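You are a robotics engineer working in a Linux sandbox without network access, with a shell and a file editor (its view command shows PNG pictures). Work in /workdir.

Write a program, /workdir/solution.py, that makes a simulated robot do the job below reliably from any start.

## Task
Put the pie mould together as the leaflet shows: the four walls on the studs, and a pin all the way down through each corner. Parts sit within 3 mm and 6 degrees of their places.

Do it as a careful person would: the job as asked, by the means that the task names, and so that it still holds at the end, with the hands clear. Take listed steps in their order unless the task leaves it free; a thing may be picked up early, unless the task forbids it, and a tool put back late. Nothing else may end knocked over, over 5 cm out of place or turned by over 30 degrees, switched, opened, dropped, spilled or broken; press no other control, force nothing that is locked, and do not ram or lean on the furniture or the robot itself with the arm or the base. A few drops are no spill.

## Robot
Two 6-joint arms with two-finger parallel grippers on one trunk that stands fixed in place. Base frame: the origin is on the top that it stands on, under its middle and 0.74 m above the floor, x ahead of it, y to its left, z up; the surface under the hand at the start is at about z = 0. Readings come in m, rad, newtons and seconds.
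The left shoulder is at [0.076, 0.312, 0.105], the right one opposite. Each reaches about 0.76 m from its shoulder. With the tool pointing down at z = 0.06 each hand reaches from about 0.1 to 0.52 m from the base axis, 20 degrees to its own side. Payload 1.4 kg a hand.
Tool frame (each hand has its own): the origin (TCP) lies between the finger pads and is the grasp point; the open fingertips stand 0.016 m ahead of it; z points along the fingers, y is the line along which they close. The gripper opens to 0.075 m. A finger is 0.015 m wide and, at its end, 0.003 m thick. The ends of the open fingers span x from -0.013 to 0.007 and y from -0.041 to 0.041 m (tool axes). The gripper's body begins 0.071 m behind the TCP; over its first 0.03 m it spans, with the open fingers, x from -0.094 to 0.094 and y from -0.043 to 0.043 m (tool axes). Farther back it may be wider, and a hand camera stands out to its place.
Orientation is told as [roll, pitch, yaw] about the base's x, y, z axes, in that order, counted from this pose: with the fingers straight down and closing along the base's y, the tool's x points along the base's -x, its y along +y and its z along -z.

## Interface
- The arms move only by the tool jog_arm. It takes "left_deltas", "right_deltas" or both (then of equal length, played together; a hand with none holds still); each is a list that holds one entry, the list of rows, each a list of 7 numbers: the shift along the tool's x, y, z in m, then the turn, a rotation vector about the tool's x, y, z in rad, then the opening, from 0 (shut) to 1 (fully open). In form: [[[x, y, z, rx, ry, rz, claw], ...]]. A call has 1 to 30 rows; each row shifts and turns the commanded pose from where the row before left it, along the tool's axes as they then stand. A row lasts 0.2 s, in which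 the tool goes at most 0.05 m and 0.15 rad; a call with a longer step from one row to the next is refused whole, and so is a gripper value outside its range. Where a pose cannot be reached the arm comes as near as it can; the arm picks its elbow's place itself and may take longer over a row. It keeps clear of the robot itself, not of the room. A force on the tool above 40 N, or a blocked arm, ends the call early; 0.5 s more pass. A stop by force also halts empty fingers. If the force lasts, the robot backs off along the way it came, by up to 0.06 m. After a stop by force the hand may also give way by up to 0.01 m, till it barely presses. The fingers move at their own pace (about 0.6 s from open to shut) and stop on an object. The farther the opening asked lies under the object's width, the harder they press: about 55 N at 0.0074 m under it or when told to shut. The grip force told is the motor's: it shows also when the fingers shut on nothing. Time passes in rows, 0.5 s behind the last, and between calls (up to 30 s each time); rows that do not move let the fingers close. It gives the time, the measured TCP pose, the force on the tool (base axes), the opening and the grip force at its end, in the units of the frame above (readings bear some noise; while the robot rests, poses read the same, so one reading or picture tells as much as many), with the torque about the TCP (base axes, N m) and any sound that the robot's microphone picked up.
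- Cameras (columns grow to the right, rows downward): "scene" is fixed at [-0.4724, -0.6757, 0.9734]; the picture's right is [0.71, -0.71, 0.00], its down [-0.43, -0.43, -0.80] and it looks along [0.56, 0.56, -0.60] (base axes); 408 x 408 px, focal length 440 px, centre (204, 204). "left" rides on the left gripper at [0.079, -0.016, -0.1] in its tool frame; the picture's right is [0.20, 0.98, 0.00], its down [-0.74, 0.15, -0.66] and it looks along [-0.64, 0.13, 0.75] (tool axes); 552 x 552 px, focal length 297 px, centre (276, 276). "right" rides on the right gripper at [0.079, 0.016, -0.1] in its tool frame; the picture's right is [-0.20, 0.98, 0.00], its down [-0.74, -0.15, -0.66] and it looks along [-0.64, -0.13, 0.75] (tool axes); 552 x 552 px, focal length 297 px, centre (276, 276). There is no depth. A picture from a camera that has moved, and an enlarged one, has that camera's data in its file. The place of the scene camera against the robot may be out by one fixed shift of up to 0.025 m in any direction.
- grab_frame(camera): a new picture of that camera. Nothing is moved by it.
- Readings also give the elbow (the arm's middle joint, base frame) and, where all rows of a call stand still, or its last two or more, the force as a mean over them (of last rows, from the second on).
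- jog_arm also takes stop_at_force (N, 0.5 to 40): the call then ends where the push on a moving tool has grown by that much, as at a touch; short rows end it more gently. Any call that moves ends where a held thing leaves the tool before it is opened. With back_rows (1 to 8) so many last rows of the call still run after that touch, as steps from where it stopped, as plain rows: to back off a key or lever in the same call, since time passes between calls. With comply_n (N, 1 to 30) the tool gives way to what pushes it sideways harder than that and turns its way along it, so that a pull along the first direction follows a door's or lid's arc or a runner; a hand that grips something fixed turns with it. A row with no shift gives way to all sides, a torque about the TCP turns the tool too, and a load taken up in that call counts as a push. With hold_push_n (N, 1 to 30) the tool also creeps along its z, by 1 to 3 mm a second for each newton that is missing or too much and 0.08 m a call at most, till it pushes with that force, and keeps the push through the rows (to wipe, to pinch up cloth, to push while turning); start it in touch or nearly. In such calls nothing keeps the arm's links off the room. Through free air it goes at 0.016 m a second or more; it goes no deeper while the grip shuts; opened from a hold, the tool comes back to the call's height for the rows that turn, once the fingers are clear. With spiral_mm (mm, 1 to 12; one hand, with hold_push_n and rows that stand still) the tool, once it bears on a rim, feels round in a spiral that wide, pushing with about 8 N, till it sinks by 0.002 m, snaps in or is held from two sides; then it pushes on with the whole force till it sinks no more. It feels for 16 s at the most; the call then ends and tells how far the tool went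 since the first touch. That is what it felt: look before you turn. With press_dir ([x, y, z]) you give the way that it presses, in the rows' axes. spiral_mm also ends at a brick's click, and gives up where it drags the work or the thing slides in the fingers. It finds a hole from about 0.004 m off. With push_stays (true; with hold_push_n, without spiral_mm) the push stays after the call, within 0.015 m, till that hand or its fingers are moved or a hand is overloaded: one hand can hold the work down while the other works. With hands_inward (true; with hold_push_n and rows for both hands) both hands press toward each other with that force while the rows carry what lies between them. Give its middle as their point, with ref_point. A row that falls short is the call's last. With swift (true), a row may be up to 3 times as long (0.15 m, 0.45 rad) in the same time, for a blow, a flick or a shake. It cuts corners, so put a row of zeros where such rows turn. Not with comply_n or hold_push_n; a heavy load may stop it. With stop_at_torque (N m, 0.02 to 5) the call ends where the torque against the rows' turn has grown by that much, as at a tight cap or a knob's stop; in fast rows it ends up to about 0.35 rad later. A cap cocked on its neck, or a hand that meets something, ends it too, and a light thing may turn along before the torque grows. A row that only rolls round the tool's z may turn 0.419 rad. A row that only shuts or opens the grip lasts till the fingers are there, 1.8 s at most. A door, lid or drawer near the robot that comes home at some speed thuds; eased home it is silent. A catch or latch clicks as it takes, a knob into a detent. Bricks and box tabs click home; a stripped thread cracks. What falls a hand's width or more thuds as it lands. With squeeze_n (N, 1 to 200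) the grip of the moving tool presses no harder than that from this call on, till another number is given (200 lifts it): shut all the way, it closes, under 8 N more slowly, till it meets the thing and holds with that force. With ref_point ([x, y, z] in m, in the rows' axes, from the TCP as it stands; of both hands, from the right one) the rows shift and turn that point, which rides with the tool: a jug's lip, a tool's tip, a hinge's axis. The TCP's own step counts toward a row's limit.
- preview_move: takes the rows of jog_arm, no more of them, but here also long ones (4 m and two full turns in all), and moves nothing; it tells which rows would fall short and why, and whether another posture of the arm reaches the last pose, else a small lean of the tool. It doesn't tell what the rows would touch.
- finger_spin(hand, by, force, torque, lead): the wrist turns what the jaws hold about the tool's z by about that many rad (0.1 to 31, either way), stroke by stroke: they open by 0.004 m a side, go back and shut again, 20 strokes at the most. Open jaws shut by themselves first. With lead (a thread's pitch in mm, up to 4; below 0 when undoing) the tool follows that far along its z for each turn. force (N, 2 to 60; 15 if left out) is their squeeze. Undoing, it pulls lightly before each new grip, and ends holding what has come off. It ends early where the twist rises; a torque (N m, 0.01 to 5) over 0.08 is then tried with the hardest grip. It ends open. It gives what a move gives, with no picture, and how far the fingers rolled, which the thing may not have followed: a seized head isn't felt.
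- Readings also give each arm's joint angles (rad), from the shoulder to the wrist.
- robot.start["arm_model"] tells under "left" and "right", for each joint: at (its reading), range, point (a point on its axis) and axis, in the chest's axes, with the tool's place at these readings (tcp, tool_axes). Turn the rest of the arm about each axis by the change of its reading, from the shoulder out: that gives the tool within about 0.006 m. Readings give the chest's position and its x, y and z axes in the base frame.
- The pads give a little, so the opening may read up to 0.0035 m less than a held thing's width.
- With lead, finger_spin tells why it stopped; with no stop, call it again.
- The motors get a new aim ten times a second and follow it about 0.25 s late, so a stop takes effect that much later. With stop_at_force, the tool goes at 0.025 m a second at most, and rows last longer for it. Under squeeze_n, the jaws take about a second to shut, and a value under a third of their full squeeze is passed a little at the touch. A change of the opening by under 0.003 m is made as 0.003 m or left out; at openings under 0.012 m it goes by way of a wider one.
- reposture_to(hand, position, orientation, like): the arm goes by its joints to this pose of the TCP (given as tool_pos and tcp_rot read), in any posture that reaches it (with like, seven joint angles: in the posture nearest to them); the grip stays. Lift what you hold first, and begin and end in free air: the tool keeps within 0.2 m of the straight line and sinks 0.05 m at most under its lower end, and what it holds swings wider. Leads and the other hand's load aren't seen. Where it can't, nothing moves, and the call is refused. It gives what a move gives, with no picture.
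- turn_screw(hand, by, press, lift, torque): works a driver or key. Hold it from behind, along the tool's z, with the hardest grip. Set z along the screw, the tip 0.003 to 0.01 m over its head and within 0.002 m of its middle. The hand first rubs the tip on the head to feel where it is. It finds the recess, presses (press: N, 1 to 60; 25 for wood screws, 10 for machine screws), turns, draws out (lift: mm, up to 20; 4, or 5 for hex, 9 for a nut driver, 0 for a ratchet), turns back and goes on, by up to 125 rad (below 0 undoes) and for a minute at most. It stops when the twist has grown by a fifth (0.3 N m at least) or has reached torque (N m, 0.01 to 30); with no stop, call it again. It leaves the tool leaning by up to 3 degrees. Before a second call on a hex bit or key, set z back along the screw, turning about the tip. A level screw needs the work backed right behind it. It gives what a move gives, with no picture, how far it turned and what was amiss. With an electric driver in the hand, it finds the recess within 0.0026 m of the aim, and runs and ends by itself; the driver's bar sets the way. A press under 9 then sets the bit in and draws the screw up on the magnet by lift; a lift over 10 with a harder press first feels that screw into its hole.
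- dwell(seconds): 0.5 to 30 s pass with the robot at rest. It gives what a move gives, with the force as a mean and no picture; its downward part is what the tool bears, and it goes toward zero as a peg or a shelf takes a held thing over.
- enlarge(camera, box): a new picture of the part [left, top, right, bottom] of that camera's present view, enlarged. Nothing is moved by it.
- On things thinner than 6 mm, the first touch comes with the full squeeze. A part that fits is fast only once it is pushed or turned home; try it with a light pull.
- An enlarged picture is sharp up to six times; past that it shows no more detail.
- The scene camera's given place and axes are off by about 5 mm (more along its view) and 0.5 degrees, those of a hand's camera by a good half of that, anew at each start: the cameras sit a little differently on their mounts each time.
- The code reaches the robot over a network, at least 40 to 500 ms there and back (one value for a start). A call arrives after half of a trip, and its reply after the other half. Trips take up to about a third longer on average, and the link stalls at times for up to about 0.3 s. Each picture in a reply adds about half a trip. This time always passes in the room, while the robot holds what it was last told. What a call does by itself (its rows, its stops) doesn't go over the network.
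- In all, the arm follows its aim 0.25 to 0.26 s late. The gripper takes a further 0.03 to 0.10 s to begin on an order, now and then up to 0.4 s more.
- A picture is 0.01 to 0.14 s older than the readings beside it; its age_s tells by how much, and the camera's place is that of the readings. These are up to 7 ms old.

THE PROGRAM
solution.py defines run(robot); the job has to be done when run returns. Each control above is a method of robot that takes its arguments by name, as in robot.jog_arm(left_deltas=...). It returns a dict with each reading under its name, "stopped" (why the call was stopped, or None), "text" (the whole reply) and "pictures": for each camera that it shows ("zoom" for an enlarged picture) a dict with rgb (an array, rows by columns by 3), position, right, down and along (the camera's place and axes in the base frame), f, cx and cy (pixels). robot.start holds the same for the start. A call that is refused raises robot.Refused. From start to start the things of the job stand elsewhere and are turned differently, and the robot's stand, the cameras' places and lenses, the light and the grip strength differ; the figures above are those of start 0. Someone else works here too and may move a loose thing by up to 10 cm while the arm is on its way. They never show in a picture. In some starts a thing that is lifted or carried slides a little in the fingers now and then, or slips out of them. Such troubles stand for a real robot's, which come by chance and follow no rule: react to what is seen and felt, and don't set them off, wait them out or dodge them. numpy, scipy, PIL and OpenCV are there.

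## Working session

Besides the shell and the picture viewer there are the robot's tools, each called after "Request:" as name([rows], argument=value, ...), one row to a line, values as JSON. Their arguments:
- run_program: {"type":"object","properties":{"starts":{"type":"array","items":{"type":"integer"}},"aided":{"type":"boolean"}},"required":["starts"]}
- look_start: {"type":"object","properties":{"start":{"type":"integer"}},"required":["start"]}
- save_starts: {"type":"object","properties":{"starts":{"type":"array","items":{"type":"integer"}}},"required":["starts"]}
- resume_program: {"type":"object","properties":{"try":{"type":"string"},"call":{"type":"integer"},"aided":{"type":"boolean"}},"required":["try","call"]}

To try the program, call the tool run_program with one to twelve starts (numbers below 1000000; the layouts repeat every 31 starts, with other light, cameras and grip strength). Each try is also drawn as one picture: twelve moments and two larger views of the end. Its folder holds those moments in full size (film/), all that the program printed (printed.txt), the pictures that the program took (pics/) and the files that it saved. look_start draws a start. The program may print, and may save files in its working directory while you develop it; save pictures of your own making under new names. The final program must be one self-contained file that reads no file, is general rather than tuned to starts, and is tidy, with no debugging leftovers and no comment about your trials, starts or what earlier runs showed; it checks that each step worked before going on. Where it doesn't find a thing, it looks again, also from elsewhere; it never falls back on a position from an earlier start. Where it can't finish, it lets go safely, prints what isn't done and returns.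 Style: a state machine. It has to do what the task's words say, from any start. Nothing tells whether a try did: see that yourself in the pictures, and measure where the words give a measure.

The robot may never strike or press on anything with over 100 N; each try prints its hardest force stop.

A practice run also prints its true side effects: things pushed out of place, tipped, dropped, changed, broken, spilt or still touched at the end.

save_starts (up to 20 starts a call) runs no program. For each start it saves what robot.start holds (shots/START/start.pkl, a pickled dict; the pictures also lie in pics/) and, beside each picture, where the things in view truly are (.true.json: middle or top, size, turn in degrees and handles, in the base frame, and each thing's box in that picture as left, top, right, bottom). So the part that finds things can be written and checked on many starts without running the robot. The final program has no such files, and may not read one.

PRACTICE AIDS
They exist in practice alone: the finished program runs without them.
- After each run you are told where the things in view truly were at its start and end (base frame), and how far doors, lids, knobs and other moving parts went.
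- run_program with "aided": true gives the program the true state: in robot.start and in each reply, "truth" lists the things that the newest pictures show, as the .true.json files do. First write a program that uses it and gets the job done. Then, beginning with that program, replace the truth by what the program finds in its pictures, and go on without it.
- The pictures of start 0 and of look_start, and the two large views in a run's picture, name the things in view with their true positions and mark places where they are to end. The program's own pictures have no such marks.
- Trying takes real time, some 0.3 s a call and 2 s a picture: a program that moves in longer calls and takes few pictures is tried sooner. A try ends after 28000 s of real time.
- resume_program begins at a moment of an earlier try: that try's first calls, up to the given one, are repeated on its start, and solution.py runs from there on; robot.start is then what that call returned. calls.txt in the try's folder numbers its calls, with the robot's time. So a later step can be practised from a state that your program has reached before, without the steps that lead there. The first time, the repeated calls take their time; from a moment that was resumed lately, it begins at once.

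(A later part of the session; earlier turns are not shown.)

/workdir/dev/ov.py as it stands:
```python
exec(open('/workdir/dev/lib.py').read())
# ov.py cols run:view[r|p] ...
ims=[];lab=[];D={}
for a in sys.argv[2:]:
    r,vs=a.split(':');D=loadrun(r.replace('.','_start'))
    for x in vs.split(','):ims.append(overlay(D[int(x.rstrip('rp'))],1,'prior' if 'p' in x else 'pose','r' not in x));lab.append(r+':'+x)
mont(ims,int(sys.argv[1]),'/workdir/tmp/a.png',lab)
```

View /workdir/tmp/a.png

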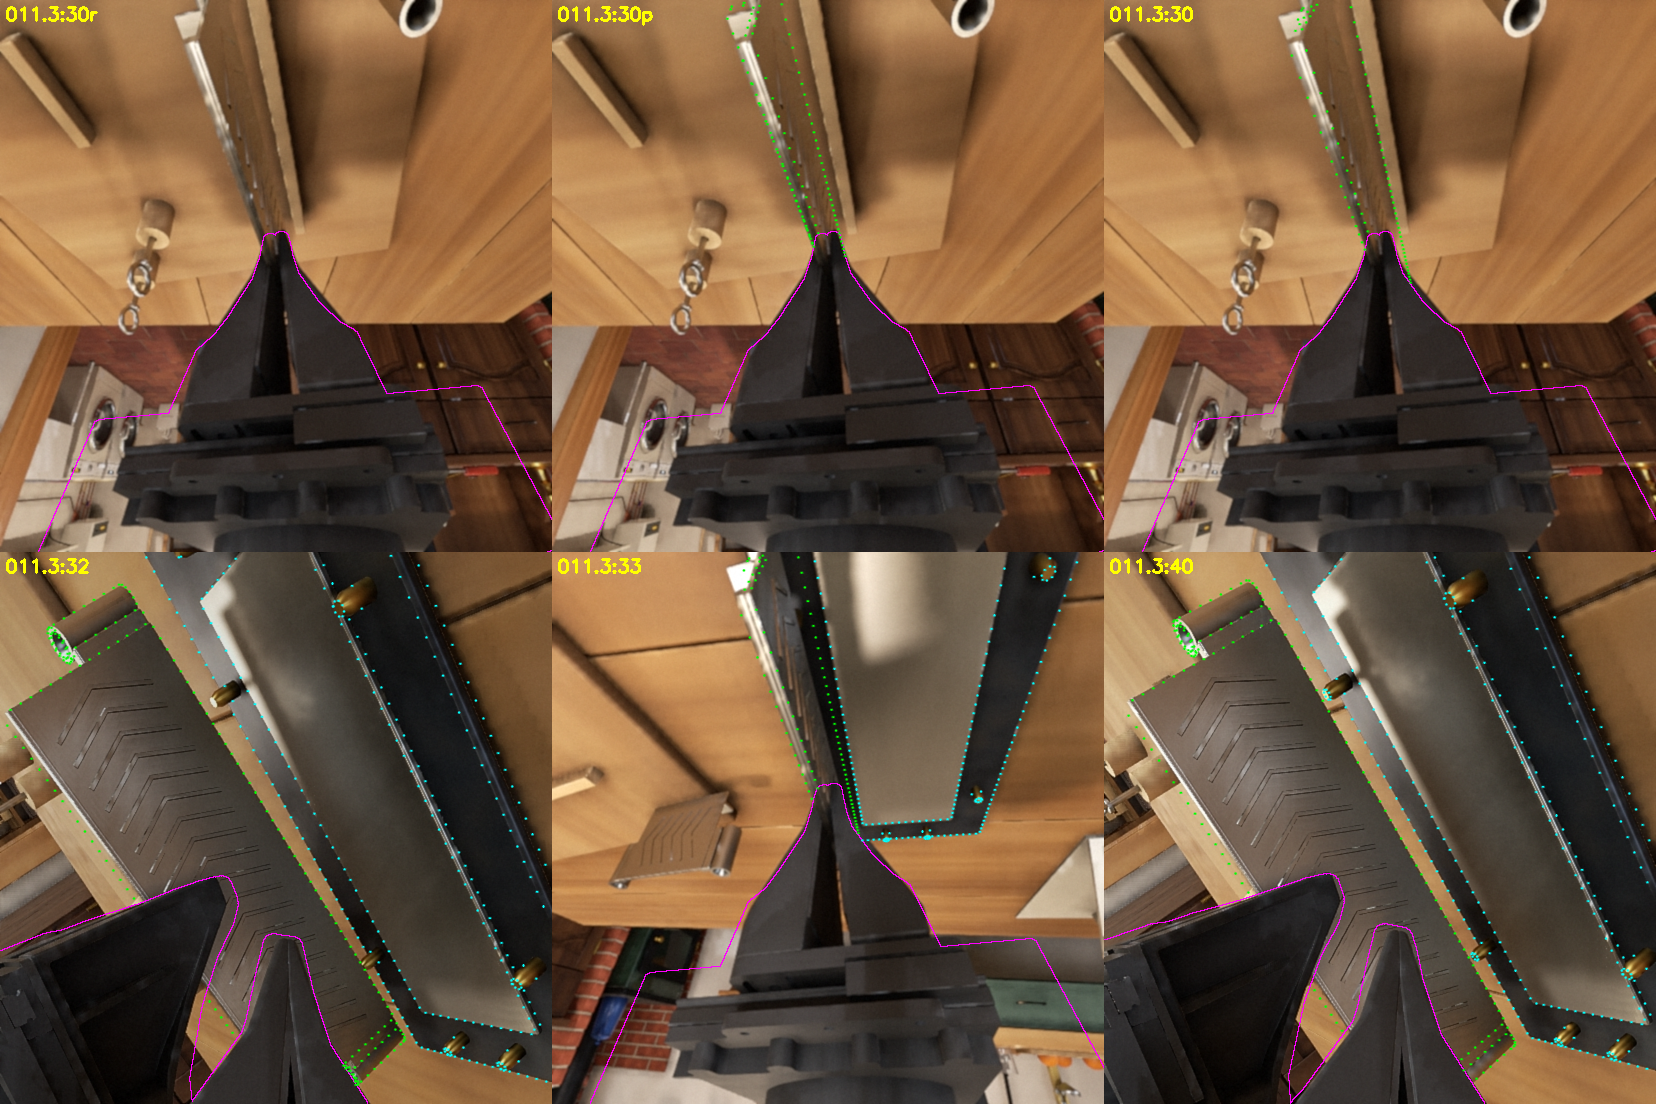

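```bash
cd /workdir; for r in runs/011_*; do echo $r; grep -B2 "LOWER" $r/log.txt | grep hold | awk '{print $3,$5,$6,$7}; {sub(/.*hold/,""); print "     ",$0}' | paste - - ; done; grep "FETCH pin\|LINE_UP pin" runs/011_start0/log.txt | cut -c1-90; grep -h "berth pin" runs/011_start[08]/log.txt; python dev/ov.py 3 011.3:135,135p,136,137,166,167
```

```text
runs/011_start0
r long4 q0.83 n149	      [0.5 0.8 -0.4 0.3 -0.2 -0.4]
r long5 q0.87 n62	      [0.9 -0.6 -0.9 0.3 0.0 -0.4]
r short6 q0.81 n132	      [0.7 0.7 0.3 0.2 -0.3 -0.3]
l short7 q0.73 n105	      [2.4 0.0 3.6 -0.1 -1.5 -0.5]
r pin9 q0.58 n25	      [-1.6 -0.0 -1.8 0.1 -1.2 -0.0]
r pin8 q0.51 n25	      [-1.2 0.0 -2.1 0.3 -0.4 -0.0]
l pin11 q0.62 n35	      [-2.6 -0.3 -1.2 0.4 -0.2 0.1]
l pin10 q0.65 n47	      [-0.5 -0.3 0.2 0.7 6.4 -0.0]
runs/011_start3
r long4 q0.32 n73	      [-0.9 -0.3 -0.9 -4.9 -0.1 1.6]
r long4 q0.31 n74	      [-1.1 -0.2 -1.5 -4.2 0.9 1.5]
r long4 q0.29 n75	      [-0.6 0.0 -0.5 -3.1 1.8 1.3]
r long4 q0.31 n76	      [-0.6 0.2 0.1 -2.4 2.7 1.1]
r long4 q0.69 n78	      [-1.8 0.1 0.4 -0.3 2.5 0.1]
l long5 q0.76 n75	      [-0.7 0.9 0.1 0.1 -0.4 -0.0]
l short6 q0.75 n130	      [0.3 -0.6 -0.4 -0.2 0.0 -0.0]
l short11 q0.73 n83	      [0.3 0.8 -1.4 -0.2 -0.3 -0.1]
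r pin9 q0.54 n37	      [-3.4 0.3 -0.0 -0.3 2.5 -0.0]
r pin8 q0.67 n38	      [-2.1 0.1 1.0 -0.1 0.5 -0.1]
l pin7 q0.64 n29	      [-0.6 0.0 -3.1 -0.3 1.6 0.2]
l pin10 q0.60 n37	      [0.6 -0.0 -2.4 0.0 1.9 -0.1]
l pin10 q0.55 n42	      [0.6 0.0 -1.8 -0.1 1.8 -0.3]
runs/011_start8
r long4 q0.81 n143	      [-1.5 0.3 0.1 0.1 -0.1 -0.3]
l long5 q0.79 n89	      [-1.5 0.3 0.5 0.3 -1.0 -0.0]
l short7 q0.67 n100	      [-0.3 0.2 0.4 -0.1 0.3 -0.1]
l short6 q0.78 n125	      [0.9 -1.2 1.6 -0.0 -0.3 0.1]
l pin10 q0.38 n38	      [2.2 0.1 0.4 0.6 -0.9 0.0]
l pin11 q0.54 n31	      [0.1 -0.1 -2.9 0.3 1.5 0.0]
r pin8 q0.31 n7	      [0.8 -0.2 -2.3 1.3 -0.9 0.2]
r pin9 q0.32 n8	      [1.5 -0.0 -3.8 0.9 0.9 0.1]
 437.6 FETCH pin9 right slot 2 cost 1.8 grip[4.6 0.0 7.6 178.5 0.0 -23.5] 0.026
 465.8 LINE_UP pin9 right slot 2 cost 1.7 grip[4.6 0.0 7.6 178.5 0.0 -23.5] 0.026
 517.0 FETCH pin8 right slot 3 cost 1.8 grip[4.6 0.0 7.6 178.5 0.0 -23.5] 0.026
 541.3 LINE_UP pin8 right slot 3 cost 1.7 grip[4.6 0.0 7.6 178.5 0.0 -23.5] 0.026
 575.0 FETCH pin11 left slot 0 cost 2.1 grip[-6.4 0.0 6.1 0.0 150.0 0.0] 0.026
 604.7 LINE_UP pin11 left slot 0 cost 2.1 grip[-6.4 0.0 6.1 0.0 150.0 0.0] 0.026
 648.4 FETCH pin10 left slot 1 cost 2.2 grip[-7.8 0.0 4.2 0.0 135.0 0.0] 0.026
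 674.4 LINE_UP pin10 left slot 1 cost 2.2 grip[-7.8 0.0 4.2 0.0 135.0 0.0] 0.026
 503.6    berth pin9 None 0.5 2.1 -2.4 1.7 -3.5 3.1
 512.1    berth pin9 None -0.5 3.5 -4.9 2.0 -2.7 1.1
 517.0    berth pin9 2 0.2 1.2 -2.0 2.4 -2.2 -0.1
 575.0    berth pin8 3 0.2 -0.2 -0.6 0.4 -0.7 2.0
 648.4    berth pin11 0 0.3 -0.4 -0.7 -0.1 0.1 88.5
 716.4    berth pin10 1 -0.6 0.4 -0.3 -0.3 -1.7 -178.9
 461.3    berth pin10 2 0.5 0.2 -0.5 -0.6 1.4 178.0
 539.2    berth pin11 3 0.3 0.0 0.1 0.5 0.0 178.3
 636.3    berth pin8 1 -0.4 0.7 -0.2 -1.5 1.0 0.9
 720.7    berth pin9 0 -0.4 0.5 -0.2 -0.6 0.4 1.1
```

```bash
cd /workdir && wc -l src/*.py dev/*.py && cat mk.sh && cat src/a_geom.py src/b_shapes.py
```

```text
   189 src/a_geom.py
   208 src/b_shapes.py
   272 src/c_vision.py
   138 src/d_filter.py
   153 src/e_rig.py
   286 src/f_scene.py
   323 src/g_plan.py
   345 src/h_job.py
    48 dev/b2.py
    19 dev/bundle.py
    21 dev/bundle0.py
    19 dev/cal1.py
     8 dev/cal2.py
    12 dev/cal3.py
    51 dev/cal4.py
    21 dev/cover.py
    67 dev/dbg.py
    19 dev/f1.py
    12 dev/floor0.py
    14 dev/hand1.py
    37 dev/kin0.py
    55 dev/lib.py
    29 dev/m1.py
    24 dev/mock.py
     7 dev/ov.py
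    23 dev/p2.py
    25 dev/p3.py
    49 dev/p4.py
    18 dev/p5.py
    13 dev/p6.py
    87 dev/plib.py
    50 dev/probe_lib.py
     9 dev/rec.py
    16 dev/t1.py
    12 dev/t10.py
    11 dev/t11.py
    17 dev/t12.py
    30 dev/t2.py
    28 dev/t3.py
    20 dev/t4.py
    39 dev/t5.py
    34 dev/t6.py
     8 dev/t7.py
    22 dev/t8.py
    15 dev/t9.py
    12 dev/tr.py
   159 dev/vis0.py
    20 dev/wall1.py
    18 dev/wall2.py
  3112 total
#!/bin/bash
cd /workdir; cat src/[a-z]_*.py > solution.py; [ "$1" = final ] || cat dev/dbg.py $1 >> solution.py; python -m py_compile solution.py; python -m pyflakes solution.py 2>/dev/null | head
"""Put the pie mould together: the long walls, the short walls, then a pin through each corner.

The hand cameras find the parts by matching outline models to the edges in their pictures. One
Kalman filter keeps the parts' poses together with the arms' joint errors and the cameras' mounts,
so every look also corrects the arms. A planner picks the hand, the grip and a clear way. The state
machine at the end of the file does the job and checks each step by eye. Units: m and rad, but part
drawings are in mm.
"""
from dataclasses import dataclass
from functools import lru_cache
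from itertools import combinations, permutations, product

import cv2
import numpy as np
from scipy.optimize import linear_sum_assignment
from scipy.spatial.distance import cdist
from scipy.spatial.transform import Rotation

MM, DEG = 1e-3, np.pi / 180
X, Y, Z = range(3)


# ------------------------------------------------------------------ poses (4 x 4, may be stacked)

def shift(x=0.0, y=0.0, z=0.0):
    T = np.zeros(np.broadcast(x, y, z).shape + (4, 4)) + np.eye(4)
    T[..., X, 3], T[..., Y, 3], T[..., Z, 3] = x, y, z
    return T


def turn(axis, angle):
    i, j = (axis + 1) % 3, (axis + 2) % 3
    T = np.zeros(np.shape(angle) + (4, 4)) + np.eye(4)
    T[..., i, i] = T[..., j, j] = np.cos(angle)
    T[..., j, i], T[..., i, j] = np.sin(angle), -np.sin(angle)
    return T


def pose(rotation, position):
    T = shift(*position)
    T[:3, :3] = rotation.as_matrix()
    return T


def from_twist(twist):
    return pose(Rotation.from_rotvec(twist[3:]), twist[:3])


def to_twist(T):
    return np.r_[T[:3, 3], Rotation.from_matrix(T[:3, :3]).as_rotvec()]


def inv(T):
    return np.linalg.inv(T)


def norm(v):
    return np.linalg.norm(v, axis=-1)


def apply(T, points):
    return points @ np.swapaxes(T[..., :3, :3], -1, -2) + T[..., None, :3, 3]


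def adjoint(T):
    R = T[:3, :3]
    return np.block([[R, np.cross(T[:3, 3], R.T).T], [np.zeros((3, 3)), R]])


def transfer(cov, T):
    """The covariance of a twist in the frame T, told in the frame that T is given in."""
    return adjoint(T) @ cov @ adjoint(T).T


def heading(T):
    return np.arctan2(T[Y, X], T[X, X])


def spread(mm, degrees):
    """Covariance of a twist from its standard deviations (one number or three each)."""
    return np.diag(np.r_[np.full(3, MM) * mm, np.full(3, DEG) * degrees] ** 2)


# ------------------------------------------------------------------ the robot's build

SIDES = {'left': 1, 'right': -1}
SHOULDER = (0.06, 0.3, 0.1052)
LINKS = [(Z, (0.02, 0, 0)), (Y, (0, 0, 0.264)), (Y, (-0.06, 0, 0.245)),
         (Y, (0, 0, 0.0741)), (X, (0, 0, 0)), (Z, (0.044, 0, 0.1662))]
JOINT_LOW = np.array([-2.58, -1.535, 0.035, -1.535, -1.535, -2.059])
JOINT_HIGH = np.array([2.58, 2.059, 3.054, 1.535, 1.535, 2.059])
FULL_OPENING = 0.075
TOOL_DOWN = turn(Y, np.pi)
MOUNTS = {'left': from_twist((0.0786, -0.0164, -0.1004, -0.5996, -0.4879, 1.3036)),
          'right': from_twist((0.0786, 0.0162, -0.0992, -0.5151, -0.632, 1.6895))}

# Sections of a finger in the tool frame: z, least x, greatest x, thickness (mm).
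FINGER = np.array([(16, -3, 4, 2), (11, -9, 4.5, 2.5), (0, -17, 5, 3.5), (-14, -31, 5, 6),
                   (-32, -52, 6, 13), (-41, -75, 6, 18), (-46, -94, 7, 22), (-66, -94, 7, 26)])
PALM = np.array([(-94, 8), (-48, 48), (-92, -66)])


def joint_frames(side, q):
    """The frames of the six joints and, last, of the tool."""
    frames = [shift(SHOULDER[X], SHOULDER[Y] * side, SHOULDER[Z])]
    for i, (axis, link) in enumerate(LINKS):
        frames.append(frames[-1] @ turn(axis, q[..., i]) @ shift(*link))
    return frames


def forward(side, q):
    return joint_frames(side, q)[-1]


def inverse(side, T):
    """Joint angles for tool poses; NaN where they are out of reach."""
    upper, fore, wrist = (norm(np.array(LINKS[i][1])) for i in (1, 2, 3))
    crank = np.arctan2(-LINKS[2][1][X], LINKS[2][1][Z])
    w = T[..., :3, 3] - T[..., :3, :3] @ LINKS[5][1] - np.multiply(SHOULDER, (1, side, 1))
    swing = np.arctan2(w[..., Y], w[..., X])
    M = turn(Z, -swing) @ T
    pitch = np.arctan2(M[..., X, Z], M[..., Z, Z]) % (2 * np.pi)
    out = norm(w[..., :2]) - LINKS[0][1][X] - wrist * np.sin(pitch)
    up = w[..., Z] - wrist * np.cos(pitch)
    cosine = (out ** 2 + up ** 2 - upper ** 2 - fore ** 2) / (2 * upper * fore)
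    bend = np.arccos(np.where(abs(cosine) < 1, cosine, np.nan))
    lean = np.arctan2(out, up) - np.arctan2(fore * np.sin(bend), upper + fore * np.cos(bend))
    return np.stack([swing, lean, bend + crank, pitch - lean - bend - crank,
                     -np.arcsin(np.clip(M[..., Y, Z], -1, 1)),
                     np.arctan2(M[..., Y, X], M[..., Y, Y])], -1)


def joint_room(q):
    """How far the nearest joint is from its limit; below 0 where there is no such posture."""
    room = np.minimum(q - JOINT_LOW, JOINT_HIGH - q)
    room[..., 2] -= 0.45
    return np.nan_to_num(room.min(-1), nan=-1.0)


def finger_balls(opening):
    """Balls (x, y, z, radius) that fill the two fingers, in the tool frame."""
    balls = []
    for z in (15, 11, 6, 0, -7, -14, -22, -31, -40, -52):
        low, high, thick = (np.interp(-z, -FINGER[:, 0], FINGER[:, i]) for i in (1, 2, 3))
        count = max(2, int((high - low) / (thick + 7)) + 1)
        for x, side in product(np.linspace(low + thick / 2, high - thick / 2, count), (-1, 1)):
            balls.append((x, side * (opening / MM + thick) / 2, z, thick / 2))
    return np.array(balls) * MM


def body_balls(side):
    """Balls that fill the gripper's body and the camera on its stalk, in the tool frame."""
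    palm = [(x, y, -79, 15) for x in (-81, -56, -31, -6) for y in (-35, -12, 12, 35)]
    motor = [(-44, 0, z, 33) for z in (-110, -138, -166)] + [(-83, 0, -105, 18)]
    camera = [(x, -0.2 * side * x, -112, 7) for x in (5, 25, 45, 62)] + [(86, -18 * side, -108, 20)]
    return np.array(palm + motor + camera) * MM


def hand_balls(side, opening):
    return np.vstack([finger_balls(opening), body_balls(side)])


def hand_pieces(opening):
    """Corner points of convex pieces that make up the fingers and the palm."""
    pieces = [np.array(list(product(*PALM))) * MM]
    for side, pair in product((-1, 1), zip(FINGER, FINGER[1:])):
        pieces.append(MM * np.array([(x, side * (opening / MM / 2 + y), z) for z, low, high, thick
                                     in pair for x in (low, high) for y in (0, thick)]))
    return pieces


def carry(T, balls):
    """Balls moved by one or more poses."""
    centres = apply(T, balls[..., :3])
    return np.concatenate([centres, np.broadcast_to(balls[..., 3:], centres.shape[:-1] + (1,))], -1)


UPPER_ARM = np.array([(0, 0, z, 46) for z in range(0, 265, 44)]) * MM
FOREARM = np.array([(-60, 0, z, 36) for z in range(0, 246, 35)]) * MM
WRIST = np.array([(0, y, 0, 38) for y in (-22, 22)] + [(x, 0, 74, 38) for x in (-45, -75)]) * MM
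LINK_BALLS = len(UPPER_ARM) + len(FOREARM) + len(WRIST)


def arm_balls(side, q, hand):
    """Balls that fill the whole arm in postures q, given those of its hand in the tool frame."""
    frames = joint_frames(side, q)
    links = [carry(frames[i] @ turn(Y, q[..., i]), balls)
             for i, balls in ((1, UPPER_ARM), (2, FOREARM), (3, WRIST))]
    return np.concatenate(links + [carry(frames[-1], hand)], -2)


# ------------------------------------------------------------------ drawings of the things

class Shape:
    """Solids (for hiding and collisions) and points along the edges that a camera may see."""

    def __init__(self, step):
        self.step = step * MM
        self.boxes, self.rods, self._edges = [], [], []

    def edge(self, points, directions, radius=0.0):
        """With a radius, the points lie on a rod's axis and stand for one side of its outline."""
        self._edges.append(np.c_[points * MM, np.broadcast_to(directions, points.shape),
                                 np.full((len(points), 2), (radius * MM, len(self._edges)))])

    def line(self, a, b, radius=0.0):
        a, b = np.array(a, float), np.array(b, float)
        count = max(1, int(norm(b - a) * MM / self.step + 0.37))
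        self.edge(a + np.outer((np.arange(count) + 0.5) / count, b - a), (b - a) / norm(b - a), radius)

    def circle(self, centre, axis, size, count=14, radius=0.0):
        rim = turn(axis, np.arange(count) * 2 * np.pi / count + 0.1)[:, :3]
        self.edge(centre + size * rim[..., (axis + 1) % 3], rim[..., (axis + 2) % 3], radius)

    def box(self, *spans, edges=True):
        spans = np.sort(np.array(spans, float))
        self.boxes.append(spans.T * MM)
        for a, b in combinations(np.array(list(product(*spans))), 2):
            if edges and (a != b).sum() == 1 and norm(b - a) > 3.3:
                self.line(a, b)

    def rod(self, centre, axis, span, radius, ends=(0, 1), count=14):
        tips = np.array([centre, centre], float)
        tips[:, axis] = span
        self.rods.append((axis, tips * MM, radius * MM))
        self.line(*tips, radius)
        self.line(*tips, -radius)
        for end in ends:
            self.circle(tips[end], axis, radius, count)

    def finish(self):
        """Drop the edges that lie inside or flush with a solid, and derive the collision data."""
        rows = np.vstack(self._edges)
        points, along = rows[:, :3], rows[:, 3:6]
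        across = np.roll(along, 1, 1), np.roll(along, 2, 1)
        filled = sum(self.holds(points + 2e-4 * (i * across[0] + j * across[1])).astype(int)
                     for i, j in product((-1, 1), repeat=2))
        rows = rows[(rows[:, 6] != 0) | (abs(along).max(1) < 1 - 1e-9) | (filled % 2 == 1)]
        self.points, self.along, self.radius = rows[:, :3], rows[:, 3:6], rows[:, 6]
        self.group = rows[:, 7].astype(int)
        self.bounds = np.array(self.boxes + [tips + np.outer((-r, r), np.arange(3) != axis)
                                             for axis, tips, r in self.rods])
        self.extent = np.array([self.bounds[:, 0].min(0), self.bounds[:, 1].max(0)])
        self.corners = np.array(list(product(*self.extent.T)))
        self.balls = np.c_[self.points, abs(self.radius)][::2]
        return self

    def holds(self, points):
        inside = np.zeros(len(points), bool)
        for low, high in self.boxes:
            inside |= ((points > low) & (points < high)).all(1)
        for axis, (low, high), radius in self.rods:
            inside |= ((points[:, axis] > low[axis]) & (points[:, axis] < high[axis])
                       & (norm(np.delete(points - low, axis, 1)) < radius))
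        return inside

    def outline(self, eye):
        sideways = np.cross(self.along, eye - self.points)
        return self.points + sideways * (self.radius / (norm(sideways) + 1e-12))[:, None]

    def hides(self, eye, points, skin=1.2e-4):
        """Which of the points the solids hide from the eye."""
        rays = np.where(abs(points - eye) < 1e-9, 1e-9, points - eye)
        hidden = np.zeros(len(points), bool)

        def crossed(enter, leave):
            return (enter < leave) & (enter < 1) & (leave > 0)

        def through(low, high, ray):
            a, b = (low + skin - eye) / ray, (high - skin - eye) / ray
            return np.minimum(a, b), np.maximum(a, b)

        enter, leave = through(*self.extent, rays)
        near = np.flatnonzero(crossed(enter.max(1), leave.min(1)))
        if len(near) == 0:
            return hidden
        for low, high in self.boxes:
            enter, leave = through(low, high, rays[near])
            hidden[near] |= crossed(enter.max(1), leave.min(1))
        for axis, (low, high), radius in self.rods:
            flat, off = np.delete(rays[near], axis, 1), np.delete(eye - low, axis)
            square, mixed = (flat ** 2).sum(1), flat @ off
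            root = np.sqrt(np.maximum(mixed ** 2 - square * (off @ off - (radius - skin) ** 2), 0))
            enter, leave = through(low, high, rays[near])
            hidden[near] |= crossed(np.maximum((-mixed - root) / square, enter[:, axis]),
                                    np.minimum((-mixed + root) / square, leave[:, axis]))
        return hidden

    def distance(self, points, solids=slice(None)):
        bounds = self.bounds[solids]
        beyond = np.maximum(bounds[:, 0] - points[:, None], points[:, None] - bounds[:, 1])
        return (norm(np.maximum(beyond, 0)) + np.minimum(beyond.max(-1), 0)).min(1)


class Assembly:
    """A body and those that are fixed to it, taken as one shape."""
    outline = Shape.outline

    def __init__(self, base, parts):
        self.members = [(base.shape, np.eye(4))] + [(part.shape, part.local) for part in parts]
        self.step = base.shape.step
        self.points = np.vstack([apply(T, shape.points) for shape, T in self.members])
        self.along = np.vstack([shape.along @ T[:3, :3].T for shape, T in self.members])
        self.radius = np.concatenate([shape.radius for shape, _ in self.members])
        self.group = np.concatenate([shape.group + 100 * i for i, (shape, _) in enumerate(self.members)])

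    def hides(self, eye, points):
        return np.any([shape.hides(apply(inv(T), eye[None])[0], apply(inv(T), points))
                       for shape, T in self.members], 0)


QUADRANTS = list(product((-1, 1), repeat=2))
PLATE_TOP, STUD_TOP, BOARD_TOP, POST_TOP = 6.5, 17.0, 12.0, 42.0
WALL_TOP, FLANGE_WIDTH, HOLE_OUT, KNUCKLE_OUT = 62.2, 17.1, 9.3, 6.1
CORNER, POSTS = (98.5, 43.0), ((-40, 35), (-80, 85.3))
PIN_TIP, PIN_COLLAR, PIN_SEAT = -67.0, -14.3, 81.5


def floor_shape():
    shape = Shape(5)
    shape.box((-116.2, 116.2), (-59.3, 59.3), (0, PLATE_TOP))
    shape.box((-89.1, 89.1), (-33.7, 33.7), (PLATE_TOP, 9.5))
    for (i, j), (x, y) in product(QUADRANTS, ((60, 46.1), (101.7, 16))):
        shape.rod((i * x, j * y, 0), Z, (PLATE_TOP, STUD_TOP - 2.5), 2.9, ends=())
        shape.circle((i * x, j * y, STUD_TOP), Z, 2.0, 8)
    return shape.finish()


def wall_shape(length, flange, hole, knuckle, knuckle_span, step):
    """x runs along the wall, y outward to the flange, z up from its foot; lengths are halves."""
    shape = Shape(step)
    shape.box((-length, length), (-1.1, 0.3), (0, WALL_TOP - 1.5))
    shape.box((-flange, flange), (0, FLANGE_WIDTH), (0, 2.7))
    shape.rod((0, 0.4, WALL_TOP - 1.5), X, (1 - length, length - 1), 1.55, ends=())
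    for i in (-1, 1):
        for z in (0, 2.7):
            shape.circle((i * hole, HOLE_OUT, z), Z, 3.8)
        shape.rod((i * knuckle, KNUCKLE_OUT, 0), Z, knuckle_span, 6, count=18)
        shape.circle((i * knuckle, KNUCKLE_OUT, knuckle_span[1]), Z, 4.3)
        shape.box((i * (knuckle - 11.6), i * (knuckle - 4)), (-0.2, 3.4), knuckle_span)
    return shape.finish()


def pin_shape():
    """The origin is the ring's middle, z points up the pin and y through the ring."""
    shape = Shape(3)
    shape.rod((0, 0, 0), Z, (PIN_TIP + 3, PIN_COLLAR), 2, ends=())
    shape.rod((0, 0, 0), Z, (PIN_COLLAR, PIN_COLLAR + 3), 5.1)
    for radius in (-1.95, 1.95):
        shape.circle((0, 0, 0), Y, 9.9, 24, radius)
    for i in (-1, 1):
        shape.box((i * 8.5, i * 11.3), (-1.5, 1.5), (-4, 4), edges=False)
        shape.box((-4, 4), (-1.5, 1.5), (i * 8.5, i * 11.3), edges=False)
    return shape.finish()


def board_shape(hand):
    """A board with two rails and two posts; the two boards are mirror images."""
    shape = Shape(8)
    shape.box((-145, 145), (-130, 130), (0, BOARD_TOP))
    shape.box((62.6, 70), (-75, 75), (BOARD_TOP, 24))
    shape.box((-53.9, -46.5), (-81.3 * hand, -29.3 * hand), (BOARD_TOP, 24))
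    for x, y in POSTS:
        shape.rod((x, y * hand, 0), Z, (BOARD_TOP, POST_TOP), 11)
    return shape.finish()


def leaflet_shape():
    """The leaflet's face, leaning back toward x, with z up along it."""
    shape = Shape(14)
    shape.box((0, 3), (-210, 210), (0, 297))
    shape.box((3, 40), (-210, 210), (0, 297), edges=False)
    return shape.finish()


FLOOR, PIN, LEAFLET = floor_shape(), pin_shape(), leaflet_shape()
LEAFLET_REST = shift(z=5 * MM) @ turn(Y, 28 * DEG)
BOARDS = {hand: board_shape(hand) for hand in (1, -1)}
LONG_WALL = wall_shape(89.2, 81.9, 60, CORNER[X], (0, 29.9), 4)
SHORT_WALL = wall_shape(34.4, 26.4, 16, CORNER[Y], (31, 62), 3)
WALLS = (LONG_WALL, SHORT_WALL)


def wall_slots(headings, out):
    return turn(Z, np.array(headings) * DEG) @ shift(0, (out - KNUCKLE_OUT) * MM, PLATE_TOP * MM)


# Where the parts belong in the mould floor's frame, and where the pins wait in a board's frame.
SLOTS = {LONG_WALL: wall_slots((0, 180), CORNER[Y]), SHORT_WALL: wall_slots((90, 270), CORNER[X]),
         PIN: shift(*(np.array(QUADRANTS) * CORNER * MM).T, PIN_SEAT * MM)}
STANDS = {shape: shift(*(np.array(POSTS) * (1, hand) * MM).T, (BOARD_TOP - PIN_TIP) * MM) @ turn(Z, np.pi / 2)
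          for hand, shape in BOARDS.items()}
# The points of a part that are lined up on its way down, and those that show that it sits.
AIM_POINTS = {LONG_WALL: np.array([(-75, HOLE_OUT, 0), (75, HOLE_OUT, 0), (0, 0, 30)]) * MM,
              SHORT_WALL: np.array([(-25, HOLE_OUT, 0), (25, HOLE_OUT, 0), (0, 0, 35)]) * MM,
              PIN: np.array([(0, 0, PIN_TIP), (0, 0, -40)]) * MM}
SEAT_POINTS = {**AIM_POINTS, PIN: np.array([(0, 0, PIN_COLLAR)]) * MM}
```

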